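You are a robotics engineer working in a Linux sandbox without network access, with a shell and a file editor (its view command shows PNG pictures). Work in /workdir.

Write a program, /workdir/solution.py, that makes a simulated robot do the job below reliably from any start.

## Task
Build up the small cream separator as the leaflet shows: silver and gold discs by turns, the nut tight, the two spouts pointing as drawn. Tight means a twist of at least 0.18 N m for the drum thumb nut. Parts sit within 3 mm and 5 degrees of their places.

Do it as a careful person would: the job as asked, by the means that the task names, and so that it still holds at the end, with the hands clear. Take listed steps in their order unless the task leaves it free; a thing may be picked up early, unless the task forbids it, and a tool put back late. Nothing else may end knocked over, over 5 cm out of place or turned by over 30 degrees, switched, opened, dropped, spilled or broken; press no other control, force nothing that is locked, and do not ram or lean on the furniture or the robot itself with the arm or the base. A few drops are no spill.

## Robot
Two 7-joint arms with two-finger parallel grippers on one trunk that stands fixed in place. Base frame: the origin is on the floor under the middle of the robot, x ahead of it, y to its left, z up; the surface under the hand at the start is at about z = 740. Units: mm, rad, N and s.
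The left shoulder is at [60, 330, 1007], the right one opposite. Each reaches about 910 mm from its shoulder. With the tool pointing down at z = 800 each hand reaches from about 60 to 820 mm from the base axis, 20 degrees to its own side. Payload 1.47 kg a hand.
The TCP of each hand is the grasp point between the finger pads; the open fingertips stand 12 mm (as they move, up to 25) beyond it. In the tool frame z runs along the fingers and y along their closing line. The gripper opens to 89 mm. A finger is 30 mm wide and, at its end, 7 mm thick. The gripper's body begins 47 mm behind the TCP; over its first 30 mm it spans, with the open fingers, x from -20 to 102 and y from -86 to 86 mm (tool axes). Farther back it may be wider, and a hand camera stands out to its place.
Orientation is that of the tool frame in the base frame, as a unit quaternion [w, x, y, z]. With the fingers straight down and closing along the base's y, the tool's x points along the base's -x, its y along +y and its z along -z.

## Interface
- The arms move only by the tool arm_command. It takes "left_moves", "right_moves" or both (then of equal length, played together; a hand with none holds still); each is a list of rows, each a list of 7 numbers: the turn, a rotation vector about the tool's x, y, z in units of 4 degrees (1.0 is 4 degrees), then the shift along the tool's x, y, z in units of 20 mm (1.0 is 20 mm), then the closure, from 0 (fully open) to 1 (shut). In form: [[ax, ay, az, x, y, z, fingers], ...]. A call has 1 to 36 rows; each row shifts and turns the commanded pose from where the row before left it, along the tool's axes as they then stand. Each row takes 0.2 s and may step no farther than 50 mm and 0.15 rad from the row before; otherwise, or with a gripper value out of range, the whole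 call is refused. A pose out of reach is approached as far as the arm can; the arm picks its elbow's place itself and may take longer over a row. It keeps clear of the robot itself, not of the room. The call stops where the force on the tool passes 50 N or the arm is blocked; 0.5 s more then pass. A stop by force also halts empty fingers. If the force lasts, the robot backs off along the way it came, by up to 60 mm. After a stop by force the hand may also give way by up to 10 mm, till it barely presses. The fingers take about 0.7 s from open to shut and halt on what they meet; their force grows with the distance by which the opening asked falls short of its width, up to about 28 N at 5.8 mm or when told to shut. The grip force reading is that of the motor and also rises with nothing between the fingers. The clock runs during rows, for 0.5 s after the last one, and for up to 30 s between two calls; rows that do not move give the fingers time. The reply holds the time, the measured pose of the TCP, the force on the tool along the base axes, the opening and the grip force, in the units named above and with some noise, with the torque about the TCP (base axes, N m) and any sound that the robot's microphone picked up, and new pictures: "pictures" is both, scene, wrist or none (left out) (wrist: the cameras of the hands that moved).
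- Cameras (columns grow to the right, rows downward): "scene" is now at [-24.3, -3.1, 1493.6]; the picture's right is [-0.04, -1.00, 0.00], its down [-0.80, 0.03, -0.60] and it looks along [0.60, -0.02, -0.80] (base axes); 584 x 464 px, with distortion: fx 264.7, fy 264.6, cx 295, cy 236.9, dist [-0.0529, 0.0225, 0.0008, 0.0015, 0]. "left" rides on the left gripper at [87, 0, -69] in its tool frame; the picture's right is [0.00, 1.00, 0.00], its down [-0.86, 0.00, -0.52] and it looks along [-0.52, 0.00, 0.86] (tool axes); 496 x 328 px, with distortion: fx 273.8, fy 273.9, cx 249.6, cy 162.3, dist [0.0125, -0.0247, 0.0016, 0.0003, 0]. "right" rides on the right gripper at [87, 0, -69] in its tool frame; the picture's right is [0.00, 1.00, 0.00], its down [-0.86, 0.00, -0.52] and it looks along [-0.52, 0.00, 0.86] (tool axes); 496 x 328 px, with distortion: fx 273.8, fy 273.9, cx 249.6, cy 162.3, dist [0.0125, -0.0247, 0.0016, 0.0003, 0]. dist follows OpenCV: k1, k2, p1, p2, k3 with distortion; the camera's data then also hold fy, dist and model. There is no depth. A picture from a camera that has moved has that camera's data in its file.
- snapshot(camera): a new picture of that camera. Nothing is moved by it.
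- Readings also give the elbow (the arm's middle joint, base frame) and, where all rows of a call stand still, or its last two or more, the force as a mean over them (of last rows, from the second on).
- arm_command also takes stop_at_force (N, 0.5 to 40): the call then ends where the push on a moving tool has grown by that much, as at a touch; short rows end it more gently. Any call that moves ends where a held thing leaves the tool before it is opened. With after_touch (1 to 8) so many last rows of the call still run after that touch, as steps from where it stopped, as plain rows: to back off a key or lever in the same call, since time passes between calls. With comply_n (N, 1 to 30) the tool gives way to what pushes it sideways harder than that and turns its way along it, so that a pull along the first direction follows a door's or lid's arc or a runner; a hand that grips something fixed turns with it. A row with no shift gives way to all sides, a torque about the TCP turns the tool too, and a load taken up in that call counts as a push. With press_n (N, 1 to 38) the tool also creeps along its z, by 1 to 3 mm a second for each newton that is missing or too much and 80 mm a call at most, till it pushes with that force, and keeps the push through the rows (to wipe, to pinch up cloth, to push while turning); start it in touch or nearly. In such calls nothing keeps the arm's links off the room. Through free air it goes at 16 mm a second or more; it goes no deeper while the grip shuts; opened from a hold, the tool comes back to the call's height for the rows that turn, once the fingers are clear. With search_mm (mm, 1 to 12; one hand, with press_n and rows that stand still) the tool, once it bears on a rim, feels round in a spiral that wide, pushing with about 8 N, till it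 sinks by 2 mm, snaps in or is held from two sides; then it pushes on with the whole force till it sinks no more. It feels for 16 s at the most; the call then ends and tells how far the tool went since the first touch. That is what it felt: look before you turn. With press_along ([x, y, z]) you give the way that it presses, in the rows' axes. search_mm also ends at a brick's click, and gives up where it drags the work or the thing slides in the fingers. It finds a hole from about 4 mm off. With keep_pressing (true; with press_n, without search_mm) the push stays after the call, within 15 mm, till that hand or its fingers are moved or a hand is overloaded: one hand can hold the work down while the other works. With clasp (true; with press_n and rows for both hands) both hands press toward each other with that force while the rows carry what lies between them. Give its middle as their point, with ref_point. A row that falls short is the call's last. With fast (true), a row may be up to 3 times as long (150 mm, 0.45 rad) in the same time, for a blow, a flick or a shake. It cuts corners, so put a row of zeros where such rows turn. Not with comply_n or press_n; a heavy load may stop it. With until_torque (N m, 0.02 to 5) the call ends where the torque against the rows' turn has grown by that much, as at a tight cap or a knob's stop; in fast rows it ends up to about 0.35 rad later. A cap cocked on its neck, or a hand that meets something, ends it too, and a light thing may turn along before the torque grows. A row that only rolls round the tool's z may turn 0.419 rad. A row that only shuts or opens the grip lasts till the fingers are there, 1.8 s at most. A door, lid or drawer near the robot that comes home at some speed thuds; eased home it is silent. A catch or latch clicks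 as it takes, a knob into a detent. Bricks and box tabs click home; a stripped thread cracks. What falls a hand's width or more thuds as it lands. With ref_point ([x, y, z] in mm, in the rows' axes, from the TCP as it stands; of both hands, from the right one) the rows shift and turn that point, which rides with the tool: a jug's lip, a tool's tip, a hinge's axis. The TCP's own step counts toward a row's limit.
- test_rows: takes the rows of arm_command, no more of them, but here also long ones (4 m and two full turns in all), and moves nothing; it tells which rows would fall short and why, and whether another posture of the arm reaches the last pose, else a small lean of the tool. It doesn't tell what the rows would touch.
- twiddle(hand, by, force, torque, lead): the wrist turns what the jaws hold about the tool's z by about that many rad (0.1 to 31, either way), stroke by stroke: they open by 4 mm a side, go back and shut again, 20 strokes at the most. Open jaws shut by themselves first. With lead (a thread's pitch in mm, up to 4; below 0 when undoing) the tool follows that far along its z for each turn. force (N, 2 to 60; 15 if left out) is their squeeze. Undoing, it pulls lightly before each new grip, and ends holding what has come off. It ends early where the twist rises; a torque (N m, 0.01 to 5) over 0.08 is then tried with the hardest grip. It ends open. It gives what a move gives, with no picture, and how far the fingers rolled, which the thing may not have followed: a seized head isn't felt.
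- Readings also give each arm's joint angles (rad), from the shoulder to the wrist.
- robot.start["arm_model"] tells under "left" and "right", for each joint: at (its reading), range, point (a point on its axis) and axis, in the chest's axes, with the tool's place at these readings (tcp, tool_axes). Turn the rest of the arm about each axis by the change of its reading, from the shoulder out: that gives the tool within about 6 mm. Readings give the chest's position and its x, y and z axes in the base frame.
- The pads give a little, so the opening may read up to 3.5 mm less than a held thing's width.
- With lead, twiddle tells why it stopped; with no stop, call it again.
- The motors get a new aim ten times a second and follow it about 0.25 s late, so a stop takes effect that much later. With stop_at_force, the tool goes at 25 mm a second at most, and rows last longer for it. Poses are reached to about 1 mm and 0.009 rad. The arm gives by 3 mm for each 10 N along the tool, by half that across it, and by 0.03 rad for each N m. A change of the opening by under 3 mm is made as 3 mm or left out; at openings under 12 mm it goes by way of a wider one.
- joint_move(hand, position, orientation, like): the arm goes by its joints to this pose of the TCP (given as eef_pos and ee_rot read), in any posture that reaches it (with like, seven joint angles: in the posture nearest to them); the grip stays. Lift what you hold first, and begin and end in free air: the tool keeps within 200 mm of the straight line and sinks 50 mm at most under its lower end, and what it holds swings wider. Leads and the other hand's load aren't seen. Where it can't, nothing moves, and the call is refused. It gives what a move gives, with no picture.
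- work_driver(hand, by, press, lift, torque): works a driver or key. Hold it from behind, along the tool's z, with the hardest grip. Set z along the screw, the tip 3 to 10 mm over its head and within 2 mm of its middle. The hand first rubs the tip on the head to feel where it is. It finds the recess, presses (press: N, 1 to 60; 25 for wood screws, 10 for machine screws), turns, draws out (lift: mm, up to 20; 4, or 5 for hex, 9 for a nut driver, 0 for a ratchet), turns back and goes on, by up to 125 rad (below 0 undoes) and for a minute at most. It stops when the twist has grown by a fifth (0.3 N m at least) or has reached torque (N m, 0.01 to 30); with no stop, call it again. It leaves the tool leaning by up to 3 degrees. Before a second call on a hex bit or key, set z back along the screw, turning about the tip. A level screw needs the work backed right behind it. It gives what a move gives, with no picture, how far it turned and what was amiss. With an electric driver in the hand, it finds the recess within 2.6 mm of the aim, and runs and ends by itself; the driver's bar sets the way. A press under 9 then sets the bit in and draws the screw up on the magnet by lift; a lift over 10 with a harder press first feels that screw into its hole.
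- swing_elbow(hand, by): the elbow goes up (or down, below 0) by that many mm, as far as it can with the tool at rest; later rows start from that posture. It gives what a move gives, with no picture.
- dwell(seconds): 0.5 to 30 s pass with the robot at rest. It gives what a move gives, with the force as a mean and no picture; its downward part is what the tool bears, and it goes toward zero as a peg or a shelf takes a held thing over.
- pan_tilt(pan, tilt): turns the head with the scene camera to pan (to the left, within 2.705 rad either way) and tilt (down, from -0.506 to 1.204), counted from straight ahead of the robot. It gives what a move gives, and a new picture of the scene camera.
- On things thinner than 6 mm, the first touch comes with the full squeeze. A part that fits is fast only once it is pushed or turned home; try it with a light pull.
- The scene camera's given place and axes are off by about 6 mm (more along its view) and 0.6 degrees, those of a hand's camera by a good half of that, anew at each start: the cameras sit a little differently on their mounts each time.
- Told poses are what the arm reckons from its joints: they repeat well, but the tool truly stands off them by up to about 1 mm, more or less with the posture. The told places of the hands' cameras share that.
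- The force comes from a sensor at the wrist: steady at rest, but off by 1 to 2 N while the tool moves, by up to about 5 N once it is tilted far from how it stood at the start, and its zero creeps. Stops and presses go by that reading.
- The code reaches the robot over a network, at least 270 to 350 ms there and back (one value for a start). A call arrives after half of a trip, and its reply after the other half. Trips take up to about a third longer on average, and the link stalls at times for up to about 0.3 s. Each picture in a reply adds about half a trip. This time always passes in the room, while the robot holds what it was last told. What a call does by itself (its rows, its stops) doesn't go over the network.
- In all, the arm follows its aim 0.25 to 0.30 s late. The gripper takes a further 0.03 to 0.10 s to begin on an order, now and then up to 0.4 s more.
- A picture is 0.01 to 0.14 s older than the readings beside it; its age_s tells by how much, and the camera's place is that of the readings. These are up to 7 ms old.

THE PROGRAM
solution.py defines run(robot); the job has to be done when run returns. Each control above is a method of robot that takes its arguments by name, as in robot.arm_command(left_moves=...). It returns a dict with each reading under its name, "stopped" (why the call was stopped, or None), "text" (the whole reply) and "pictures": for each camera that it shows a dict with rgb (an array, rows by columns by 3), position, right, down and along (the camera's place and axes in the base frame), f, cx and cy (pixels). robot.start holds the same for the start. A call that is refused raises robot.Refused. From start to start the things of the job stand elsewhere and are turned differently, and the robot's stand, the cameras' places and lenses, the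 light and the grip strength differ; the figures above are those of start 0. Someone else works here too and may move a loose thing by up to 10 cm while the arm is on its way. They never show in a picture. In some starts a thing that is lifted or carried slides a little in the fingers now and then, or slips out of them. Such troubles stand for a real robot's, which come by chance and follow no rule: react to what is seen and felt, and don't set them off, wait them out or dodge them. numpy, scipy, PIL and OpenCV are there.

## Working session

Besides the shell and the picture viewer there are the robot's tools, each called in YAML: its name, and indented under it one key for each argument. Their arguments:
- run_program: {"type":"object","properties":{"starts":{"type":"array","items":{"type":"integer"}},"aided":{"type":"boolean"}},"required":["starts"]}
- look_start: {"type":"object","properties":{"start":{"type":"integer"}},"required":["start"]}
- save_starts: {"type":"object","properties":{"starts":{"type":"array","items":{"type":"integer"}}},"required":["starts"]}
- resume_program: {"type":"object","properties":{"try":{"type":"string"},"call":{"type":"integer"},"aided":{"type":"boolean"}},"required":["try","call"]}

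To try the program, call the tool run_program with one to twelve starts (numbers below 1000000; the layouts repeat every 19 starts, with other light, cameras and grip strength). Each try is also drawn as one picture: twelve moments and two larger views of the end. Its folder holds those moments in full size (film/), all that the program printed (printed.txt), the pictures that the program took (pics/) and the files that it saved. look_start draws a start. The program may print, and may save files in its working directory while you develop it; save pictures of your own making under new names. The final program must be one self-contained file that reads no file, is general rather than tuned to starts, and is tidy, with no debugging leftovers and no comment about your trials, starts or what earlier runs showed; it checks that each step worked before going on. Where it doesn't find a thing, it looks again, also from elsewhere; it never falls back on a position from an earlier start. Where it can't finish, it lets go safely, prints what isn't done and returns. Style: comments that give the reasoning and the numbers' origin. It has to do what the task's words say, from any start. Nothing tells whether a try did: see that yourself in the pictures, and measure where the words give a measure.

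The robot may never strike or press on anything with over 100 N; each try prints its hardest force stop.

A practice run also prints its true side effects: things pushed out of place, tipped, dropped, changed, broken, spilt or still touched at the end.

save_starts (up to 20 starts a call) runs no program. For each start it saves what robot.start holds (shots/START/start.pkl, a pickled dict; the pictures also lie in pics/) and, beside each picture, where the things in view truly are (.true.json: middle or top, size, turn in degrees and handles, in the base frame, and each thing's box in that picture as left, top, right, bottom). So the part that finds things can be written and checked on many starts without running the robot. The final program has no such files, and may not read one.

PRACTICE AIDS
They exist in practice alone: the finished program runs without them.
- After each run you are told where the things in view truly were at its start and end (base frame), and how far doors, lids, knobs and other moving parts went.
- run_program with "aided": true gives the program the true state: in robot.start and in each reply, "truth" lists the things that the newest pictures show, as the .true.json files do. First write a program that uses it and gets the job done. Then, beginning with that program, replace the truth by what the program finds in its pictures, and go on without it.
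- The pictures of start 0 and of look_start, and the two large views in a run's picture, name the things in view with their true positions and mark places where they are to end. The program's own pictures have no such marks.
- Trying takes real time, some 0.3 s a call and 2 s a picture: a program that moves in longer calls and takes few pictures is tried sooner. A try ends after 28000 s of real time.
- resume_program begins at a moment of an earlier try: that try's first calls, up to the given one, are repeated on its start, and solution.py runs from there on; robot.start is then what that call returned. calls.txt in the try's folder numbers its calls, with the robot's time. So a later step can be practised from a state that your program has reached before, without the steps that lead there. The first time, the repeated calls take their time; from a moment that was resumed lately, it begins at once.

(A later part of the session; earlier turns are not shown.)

run_program:
  starts: [1,2,4,6,9,11]
  aided: true

```text
start 1: the program ran to its end; ended at 988 s after 271 calls; force stops 0; side effects: none; picture: runs/011_start1/film.png
truly, at the start (base frame, mm): drum base middle [636.0, -55.0, 779.0], turned 158.0 degrees; cone disc middle [413.0, 195.0, 771.0], turned -96.0 degrees; cone disc middle [335.0, 292.0, 771.0], turned -96.0 degrees; cone disc middle [316.0, 117.0, 771.0], turned -96.0 degrees; cone disc middle [403.0, 107.0, 771.0], turned -96.0 degrees; cone disc middle [325.0, 204.0, 771.0], turned -96.0 degrees; top disc middle [422.0, 282.0, 775.0], turned -96.0 degrees; drum hood middle [362.0, -87.0, 770.0], turned -31.0 degrees; milk spout middle [354.0, -312.0, 759.0], turned 140.0 degrees; cream spout middle [572.0, -277.0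, 759.0], turned 118.0 degrees; float chamber middle [372.0, -524.0, 762.0], turned -131.0 degrees; float middle [615.0, -474.0, 752.0], turned -20.0 degrees; milk tank middle [659.0, 218.0, 794.0], turned -96.0 degrees; drum thumb nut middle [537.0, 39.0, 746.0], turned -44.0 degrees; separator stand crank middle [602.0, -100.0, 781.0], turned to 0.0 degrees (shut 0.0, open 360.0); peg board middle [369.0, 199.0, 760.0], turned -96.0 degrees
truly, at the end (base frame, mm): drum base middle [501.0, -100.0, 874.0], turned -180.0 degrees; cone disc middle [500.0, -100.0, 864.0], turned -119.0 degrees; cone disc middle [501.0, -101.0, 869.0], turned -113.0 degrees; cone disc middle [500.0, -99.0, 854.0], turned -118.0 degrees; cone disc middle [500.0, -100.0, 859.0], turned -109.0 degrees; cone disc middle [500.0, -100.0, 874.0], turned -135.0 degrees; top disc middle [500.0, -100.0, 883.0], turned -135.0 degrees; drum hood middle [500.0, -100.0, 873.0], turned -43.0 degrees; milk spout middle [477.0, -75.0, 863.0], turned 133.0 degrees; cream spout middle [477.0, -123.0, 893.0], turned -135.0 degrees; float chamber middle [500.0, -101.0, 926.0], turned -72.0 degrees; float middle [615.0, -474.0, 752.0], turned -20.0 degrees; milk tank middle [659.0, 218.0, 794.0], turned -96.0 degrees; drum thumb nut middle [501.0, -100.0, 910.0], turned 44.0 degrees
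truly, parts that move: separator stand crank turns from 0 (shut) to 360 (open) degrees: 0 at the start, 0 to 0 on the way, -0 at the end
Trouble: the left hand stopped short (out of reach).
Trouble: the float is not where it was.
Trouble: the float is not where it was.
Trouble: the float is not where it was.
Trouble: the float is not where it was.
Trouble: the float is not where it was.
Trouble: the float is not where it was.
Not done: float, milk tank.
calls 271 cpu 76.0

start 2: the program ran to its end; ended at 909 s after 260 calls; force stops 0; side effects: none; picture: runs/011_start2/film.png
truly, at the start (base frame, mm): drum base middle [429.0, -51.0, 779.0], turned -92.0 degrees; cone disc middle [526.0, 154.0, 771.0], turned -90.0 degrees; cone disc middle [438.0, 241.0, 771.0], turned -90.0 degrees; cone disc middle [438.0, 65.0, 771.0], turned -90.0 degrees; cone disc middle [526.0, 66.0, 771.0], turned -90.0 degrees; cone disc middle [438.0, 153.0, 771.0], turned -90.0 degrees; top disc middle [526.0, 242.0, 775.0], turned -90.0 degrees; drum hood middle [724.0, -17.0, 770.0], turned 121.0 degrees; milk spout middle [447.0, -206.0, 759.0], turned 80.0 degrees; cream spout middle [711.0, -259.0, 759.0], turned -93.0 degrees; float chamber middle [489.0, -602.0, 762.0], turned 23.0 degrees; float middle [671.0, -399.0, 752.0], turned -160.0 degrees; milk tank middle [806.0, 225.0, 794.0], turned -150.0 degrees; drum thumb nut middle [641.0, 65.0, 746.0], turned 158.0 degrees; separator stand crank middle [702.0, -150.0, 781.0], turned to 0.0 degrees (shut 0.0, open 360.0); peg board middle [482.0, 153.0, 760.0], turned -90.0 degrees
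truly, at the end (base frame, mm): drum base middle [600.0, -150.0, 874.0], turned -92.0 degrees; cone disc middle [600.0, -150.0, 864.0], turned -117.0 degrees; cone disc middle [600.0, -149.0, 859.0], turned -119.0 degrees; drum hood middle [600.0, -149.0, 873.0], turned 112.0 degrees; milk spout middle [578.0, -126.0, 863.0], turned 135.0 degrees; cream spout middle [577.0, -172.0, 893.0], turned -136.0 degrees; float chamber middle [600.0, -151.0, 926.0], turned 64.0 degrees; float middle [671.0, -399.0, 752.0], turned -160.0 degrees; milk tank middle [806.0, 225.0, 794.0], turned -150.0 degrees; drum thumb nut middle [600.0, -150.0, 910.0], turned -123.0 degrees
truly, parts that move: separator stand crank turns from 0 (shut) to 360 (open) degrees: 0 at the start, 0 to 0 on the way, 0 at the end
Trouble: the drum base is not where it was.
Trouble: the float is not where it was.
Trouble: the float is not where it was.
Trouble: the float is not where it was.
Trouble: the float is not where it was.
Trouble: the float is not where it was.
Trouble: the float is not where it was.
Not done: float, milk tank.
calls 260 cpu 78.9

start 4: the program ran to its end; ended at 641 s after 200 calls; force stops 0; side effects: none; picture: runs/011_start4/film.png
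truly, at the start (base frame, mm): drum base middle [722.0, 67.0, 779.0], turned 114.0 degrees; cone disc middle [477.0, 66.0, 771.0], turned -89.0 degrees; cone disc middle [388.0, 153.0, 771.0], turned -89.0 degrees; cone disc middle [390.0, -23.0, 771.0], turned -89.0 degrees; cone disc middle [478.0, -22.0, 771.0], turned -89.0 degrees; cone disc middle [389.0, 65.0, 771.0], turned -89.0 degrees; top disc middle [476.0, 154.0, 775.0], turned -89.0 degrees; drum hood middle [447.0, -172.0, 770.0], turned 50.0 degrees; milk spout middle [404.0, -370.0, 759.0], turned -89.0 degrees; cream spout middle [632.0, -340.0, 759.0], turned 18.0 degrees; float chamber middle [427.0, -589.0, 762.0], turned 78.0 degrees; float middle [653.0, -488.0, 752.0], turned -1.0 degrees; milk tank middle [689.0, 247.0, 794.0], turned -167.0 degrees; drum thumb nut middle [767.0, -48.0, 746.0], turned -103.0 degrees; peg board middle [433.0, 66.0, 760.0], turned -89.0 degrees
truly, at the end (base frame, mm): drum base middle [550.0, -150.0, 874.0], turned 90.0 degrees; cone disc middle [550.0, -150.0, 873.0], turned -116.0 degrees; cone disc middle [550.0, -149.0, 853.0], turned -118.0 degrees; cone disc middle [550.0, -149.0, 858.0], turned -107.0 degrees; cone disc middle [550.0, -149.0, 863.0], turned -129.0 degrees; top disc middle [550.0, -149.0, 883.0], turned -118.0 degrees; drum hood middle [549.0, -150.0, 873.0], turned -93.0 degrees; milk spout middle [404.0, -370.0, 759.0], turned -89.0 degrees; cream spout middle [632.0, -340.0, 759.0], turned 18.0 degrees; float chamber middle [427.0, -589.0, 762.0], turned 78.0 degrees; float middle [653.0, -488.0, 752.0], turned -1.0 degrees; milk tank middle [689.0, 247.0, 794.0], turned -167.0 degrees; drum thumb nut middle [624.0, -73.0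, 746.0], turned -98.0 degrees
truly, parts that move: separator stand crank turns from 0 (shut) to 360 (open) degrees: 0 at the start, 0 to 0 on the way, 0 at the end
Trouble: the thumb nut is not where it was.
Trouble: the thumb nut is not where it was.
Trouble: the thumb nut is not where it was.
Trouble: the thumb nut is not where it was.
Trouble: the thumb nut is not where it was.
Trouble: the thumb nut is not where it was.
Not done: thumb nut, milk spout, cream spout, float chamber, float, milk tank.
calls 200 cpu 65.6

start 6: the program ran to its end; ended at 887 s after 244 calls; force stops 0; side effects: none; picture: runs/011_start6/film.png
truly, at the start (base frame, mm): drum base middle [415.0, -104.0, 779.0], turned 53.0 degrees; cone disc middle [478.0, 151.0, 771.0], turned -88.0 degrees; cone disc middle [387.0, 236.0, 771.0], turned -88.0 degrees; cone disc middle [393.0, 60.0, 771.0], turned -88.0 degrees; cone disc middle [481.0, 63.0, 771.0], turned -88.0 degrees; cone disc middle [390.0, 148.0, 771.0], turned -88.0 degrees; top disc middle [475.0, 239.0, 775.0], turned -88.0 degrees; drum hood middle [662.0, -196.0, 770.0], turned 165.0 degrees; milk spout middle [406.0, -332.0, 759.0], turned 116.0 degrees; cream spout middle [624.0, -361.0, 759.0], turned 143.0 degrees; float chamber middle [535.0, -673.0, 762.0], turned 8.0 degrees; float middle [629.0, -553.0, 752.0], turned -118.0 degrees; milk tank middle [751.0, 137.0, 794.0], turned -84.0 degrees; drum thumb nut middle [542.0, -35.0, 746.0], turned 168.0 degrees; peg board middle [434.0, 149.0, 760.0], turned -88.0 degrees
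truly, at the end (base frame, mm): milk spout middle [528.0, -126.0, 863.0], turned 133.0 degrees; cream spout middle [528.0, -174.0, 893.0], turned -133.0 degrees; float chamber middle [550.0, -150.0, 926.0], turned 53.0 degrees; milk tank middle [551.0, -150.0, 995.0], turned -112.0 degrees
truly, parts that move: separator stand crank turns from 0 (shut) to 360 (open) degrees: 0 at the start, 0 to 0 on the way, 0 at the end
Trouble: the float is not where it was.
Trouble: the milk tank is not where it was.
The separator is built up.
calls 244 cpu 69.0

start 9: the program ran to its end; ended at 1030 s after 289 calls; force stops 0; side effects: none; picture: runs/011_start9/film.png
truly, at the start (base frame, mm): drum base middle [485.0, 8.0, 779.0], turned -147.0 degrees; cone disc middle [572.0, 209.0, 771.0], turned -85.0 degrees; cone disc middle [477.0, 289.0, 771.0], turned -85.0 degrees; cone disc middle [492.0, 114.0, 771.0], turned -85.0 degrees; cone disc middle [580.0, 121.0, 771.0], turned -85.0 degrees; cone disc middle [485.0, 201.0, 771.0], turned -85.0 degrees; top disc middle [565.0, 296.0, 775.0], turned -85.0 degrees; drum hood middle [512.0, -120.0, 770.0], turned 153.0 degrees; milk spout middle [531.0, -309.0, 759.0], turned 165.0 degrees; cream spout middle [753.0, -320.0, 759.0], turned 131.0 degrees; float chamber middle [611.0, -558.0, 762.0], turned 67.0 degrees; float middle [758.0, -508.0, 752.0], turned -11.0 degrees; milk tank middle [730.0, 226.0, 794.0], turned 89.0 degrees; drum thumb nut middle [565.0, -9.0, 746.0], turned 171.0 degrees; peg board middle [529.0, 205.0, 760.0], turned -85.0 degrees
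truly, at the end (base frame, mm): drum base middle [649.0, -100.0, 874.0], turned -179.0 degrees; cone disc middle [649.0, -100.0, 874.0], turned -123.0 degrees; cone disc middle [649.0, -100.0, 869.0], turned -123.0 degrees; cone disc middle [649.0, -99.0, 854.0], turned -112.0 degrees; cone disc middle [649.0, -100.0, 864.0], turned -123.0 degrees; top disc middle [650.0, -99.0, 883.0], turned -86.0 degrees; drum hood middle [650.0, -100.0, 873.0], turned 126.0 degrees; milk spout middle [625.0, -77.0, 863.0], turned 135.0 degrees; cream spout middle [627.0, -123.0, 893.0], turned -133.0 degrees; float chamber middle [649.0, -100.0, 926.0], turned 96.0 degrees; float middle [718.0, -372.0, 752.0], turned 3.0 degrees; milk tank middle [730.0, 226.0, 794.0], turned 89.0 degrees; drum thumb nut middle [649.0, -100.0, 910.0], turned -83.0 degrees
truly, parts that move: separator stand crank turns from 0 (shut) to 360 (open) degrees: 0 at the start, 0 to 0 on the way, 0 at the end
Trouble: the left hand stopped short (out of reach).
Trouble: the right hand stopped short (stopped in row 1 (right hand): the held thing left the tool; the commanded pose is now the measured one).
Trouble: the right hand stopped short (out of reach).
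Trouble: the float is not where it was.
Trouble: the float is not where it was.
Trouble: the float is not where it was.
Trouble: the float is not where it was.
Trouble: the float is not where it was.
Not done: float, milk tank.
calls 289 cpu 74.5

start 11: the program ran to its end; ended at 316 s after 85 calls; force stops 0; side effects: none; picture: runs/011_start11/film.png
truly, at the start (base frame, mm): drum base middle [354.0, -26.0, 779.0], turned -128.0 degrees; cone disc middle [363.0, 280.0, 771.0], turned -80.0 degrees; cone disc middle [261.0, 351.0, 771.0], turned -80.0 degrees; cone disc middle [292.0, 178.0, 771.0], turned -80.0 degrees; cone disc middle [379.0, 193.0, 771.0], turned -80.0 degrees; cone disc middle [277.0, 264.0, 771.0], turned -80.0 degrees; top disc middle [347.0, 367.0, 775.0], turned -80.0 degrees; drum hood middle [518.0, 137.0, 770.0], turned 128.0 degrees; milk spout middle [278.0, -221.0, 759.0], turned -104.0 degrees; cream spout middle [476.0, -241.0, 759.0], turned 13.0 degrees; float chamber middle [343.0, -487.0, 762.0], turned -9.0 degrees; float middle [567.0, -444.0, 752.0], turned 133.0 degrees; milk tank middle [694.0, 204.0, 794.0], turned -98.0 degrees; drum thumb nut middle [388.0, 57.0, 746.0], turned -107.0 degrees; peg board middle [320.0, 272.0, 760.0], turned -80.0 degrees; separator stand crank middle [552.0, -50.0, 781.0], turned to 0.0 degrees (shut 0.0, open 360.0)
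truly, at the end (base frame, mm): drum base middle [354.0, -26.0, 779.0], turned -128.0 degrees; cone disc middle [363.0, 280.0, 771.0], turned -80.0 degrees; cone disc middle [261.0, 351.0, 771.0], turned -80.0 degrees; cone disc middle [292.0, 178.0, 771.0], turned -80.0 degrees; cone disc middle [379.0, 193.0, 771.0], turned -80.0 degrees; cone disc middle [277.0, 264.0, 771.0], turned -80.0 degrees; top disc middle [347.0, 367.0, 775.0], turned -80.0 degrees; drum hood middle [518.0, 137.0, 770.0], turned 128.0 degrees; milk spout middle [278.0, -221.0, 759.0], turned -104.0 degrees; cream spout middle [476.0, -241.0, 759.0], turned 13.0 degrees; float chamber middle [343.0, -487.0, 762.0], turned -9.0 degrees; float middle [567.0, -444.0, 752.0], turned 133.0 degrees; milk tank middle [694.0, 204.0, 794.0], turned -98.0 degrees; drum thumb nut middle [388.0, 57.0, 746.0], turned -107.0 degrees; peg board middle [320.0, 272.0, 760.0], turned -80.0 degrees
truly, parts that move: separator stand crank turns from 0 (shut) to 360 (open) degrees: 0 at the start, 0 to 0 on the way, 0 at the end
Trouble: the drum base is not where it was.
Trouble: the drum base is not where it was.
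Trouble: the drum base is not where it was.
Trouble: the drum base is not where it was.
Trouble: the drum base is not where it was.
Trouble: the drum base is not where it was.
Not done: drum base, silver disc, gold disc, silver disc, gold disc, silver disc, top disc, drum hood, thumb nut, milk spout, cream spout, float chamber, float, milk tank.
calls 85 cpu 41.6
```

```bash
cd /workdir/runs; for s in 1 2 4 6 9 11; do echo "== $s"; grep -B2 -E "TROUBLE" 011_start$s/dbg.txt | grep -v "^--" | head -9 | cut -c1-300; done; grep -h "twiddle\|unwind\|neighbour" 011_start*/dbg.txt | grep -v TEXT | cut -c1-200
```

```text
== 1
[59] held [ 1.23  0.15 -0.65] tip 0.93 0.92 55.7
[60]   SHORT ['left hand out of reach, approached as far as the arm can: row 10 (row 10: joint 1 at its end (1 is at the shoulder); short by 23.0 mm and 0.017 rad)']
[60] TROUBLE the left hand stopped short (out of reach)
[219] look float [ 1.19 -0.15  0.02] 0.74 1.0
[221] down float [ 0.34 -0.16  0.14] 0.88 0.43
[221] TROUBLE the float is not where it was
[228] look float [ 0.83 -0.76  0.05] 0.75 1.0
[230] down float [0.31 0.18 0.15] 0.86 0.44
[230] TROUBLE the float is not where it was
== 2
[26] ===== base right [428.08 -50.81 809.17  17.18   0.     0.  ] [ 599.56 -150.24  904.31   19.18    0.      0.  ] -55.8
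[27] look base [-6.97 -3.81 -0.02] 0.22 0.0
[27] TROUBLE the drum base is not where it was
[208] look float [ 2.33  1.55 -0.06] 0.79 1.0
[210] down float [ 0.94 -0.09 -0.05] 0.87 0.33
[210] TROUBLE the float is not where it was
[217] look float [ 0.07 -0.46 -0.04] 0.85 1.0
[219] down float [ 0.92 -0.23 -0.12] 0.81 0.19
[219] TROUBLE the float is not where it was
== 4
[148] look nut [-1.52 -0.03  0.  ] 1.0 1.0
[150] down nut [ 0.16  0.01 -0.04] 1.0 0.15
[150] TROUBLE the thumb nut is not where it was
[157] look nut [0.16 0.39 0.  ] 1.0 0.99
[159] down nut [ 0.29 -0.16 -0.06] 1.0 0.19
[159] TROUBLE the thumb nut is not where it was
[166] look nut [ 0.42  0.16 -0.01] 1.0 1.0
[168] down nut [-0.22  0.34 -0.05] 1.0 0.18
[168] TROUBLE the thumb nut is not where it was
== 6
[200] look float [ 2.01  0.52 -0.1 ] 0.82 1.0
[202] down float [ 0.44 -0.39 -0.09] 0.93 0.49
[202] TROUBLE the float is not where it was
[223] look tank [-3.45 -0.76 -0.27] 0.9 1.0
[225] down tank [-0.95  0.03 -0.42] 0.5 1.0
[225] TROUBLE the milk tank is not where it was
== 9
[110] held [ 0.16  0.06 -1.  ] tip 0.99 0.73 22.0
[111]   SHORT ['left hand out of reach, approached as far as the arm can: row 13 (row 13: joint 1 at its end (1 is at the shoulder); short by 6.0 mm and 0.0 rad)']
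[111] TROUBLE the left hand stopped short (out of reach)
[139] held [ 0.69  0.17 -0.42] tip 0.22 0.97 67.6
[140]   TEXT arm_command ['stopped in row 1 (right hand): the held thing left the tool; the commanded pose is now the measured one']
[140] TROUBLE the right hand stopped short (stopped in row 1 (right hand): the held thing left the tool; the commanded pose is now the measured one)
[233] held [ 4.49 -0.54  2.05] tip 19.08 0.74 14.0
[234]   SHORT ['right hand out of reach, approached as far as the arm can: row 11 (row 11: the arm is stretched; short by 23.0 mm and 0.017 rad)']
[234] TROUBLE the right hand stopped short (out of reach)
== 11
[28] look base [-1.79  2.5  -0.02] 0.92 0.95
[30] down base [0. 0. 0.] 0.0 0.0
[30] TROUBLE the drum base is not where it was
[38] look base [ 0.37  0.28 -0.02] 0.9 0.97
[40] down base [0. 0. 0.] 0.0 0.0
[40] TROUBLE the drum base is not where it was
[48] look base [ 0.24 -0.15  0.  ] 0.92 0.96
[50] down base [0. 0. 0.] 0.0 0.0
[50] TROUBLE the drum base is not where it was
[161] twiddle None 10.0 [499.7  -99.2  937.9   -5.5   -0.13   0.34] nut [ 0.11 -0.08  6.89] 0.96
[164] twiddle None 10.0 [ 500.1  -100.    931.4   -38.64   -0.04    0.47] nut [-0.03 -0.2   3.6 ] 0.96
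[167] twiddle None 10.0 [499.9  -97.9  929.8  -71.61  -0.32   0.05] nut [ 0.19 -0.03  0.55] 0.89
[170] twiddle the twist at the wrist rose to the torque asked for 3.16 [ 500.6  -100.3   932.6   -45.03   -0.3     0.12] nut [ 0.01 -0.13  0.25] 0.91
[173] twiddle the twist at the wrist rose to the torque asked for 0.94 [499.5  -99.3  932.   -45.18   0.04  -0.11] nut [0.19 0.04 0.54] 0.93
[149] twiddle None 10.0 [ 598.9  -150.1   938.5   -14.71    1.36    0.18] nut [0.01 0.07 6.78] 0.99
[152] twiddle None 10.0 [ 598.9  -149.3   930.7   -48.05   -0.26    0.01] nut [0.12 0.14 3.59] 1.0
[155] twiddle None 10.0 [ 599.2  -149.    930.7   -80.76    0.01    0.16] nut [-0.04  0.03  0.38] 0.99
[158] twiddle the twist at the wrist rose to the torque asked for 0.04 [ 598.9  -150.7   933.2   -90.49   -0.16   -0.32] nut [-0.06  0.02  0.59] 1.0
[161] twiddle the twist at the wrist rose to the torque asked for 0.37 [ 599.4  -149.5   933.2  -118.98   -0.04    0.16] nut [-0.1   0.07  0.16] 0.98
[141] twiddle None 10.0 [ 549.8  -150.8   938.2   -12.74    0.41   -0.53] nut [0.05 0.04 6.6 ] 1.0
[144] twiddle None 10.0 [ 549.8  -149.9   928.8   -46.15    0.42   -0.69] nut [-0.08 -0.15  3.26] 1.0
[147] twiddle None 10.0 [ 548.5  -150.2   930.5   -79.54    0.13    0.56] nut [-0.17 -0.06 -0.08] 0.96
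[150] twiddle the twist at the wrist rose to the torque asked for 0.04 [ 549.6  -149.7   932.4   -88.38   -0.      0.  ] nut [-0.12 -0.04  0.14] 0.98
[153] twiddle the twist at the wrist rose to the torque asked for 0.35 [ 550.5  -149.2   932.6  -115.16    0.19   -0.12] nut [-0.22  0.06  0.06] 0.93
[173] twiddle None 10.0 [ 648.7  -100.9   940.3   -11.82   -0.2    -0.25] nut [0.08 0.03 6.61] 0.98
[176] twiddle None 10.0 [ 649.2  -100.    930.    -45.18    0.17    0.19] nut [ 0.04 -0.12  3.1 ] 0.97
[179] twiddle the twist at the wrist rose to the torque asked for 9.22 [649.   -99.9  929.9  -20.98   0.28   0.4 ] nut [ 0.08 -0.09 -0.02] 0.93
[182] twiddle the twist at the wrist rose to the torque asked for 0.14 [ 649.5  -100.    932.3   -32.41   -0.16   -0.28] nut [ 0.08 -0.05  0.08] 0.91
```

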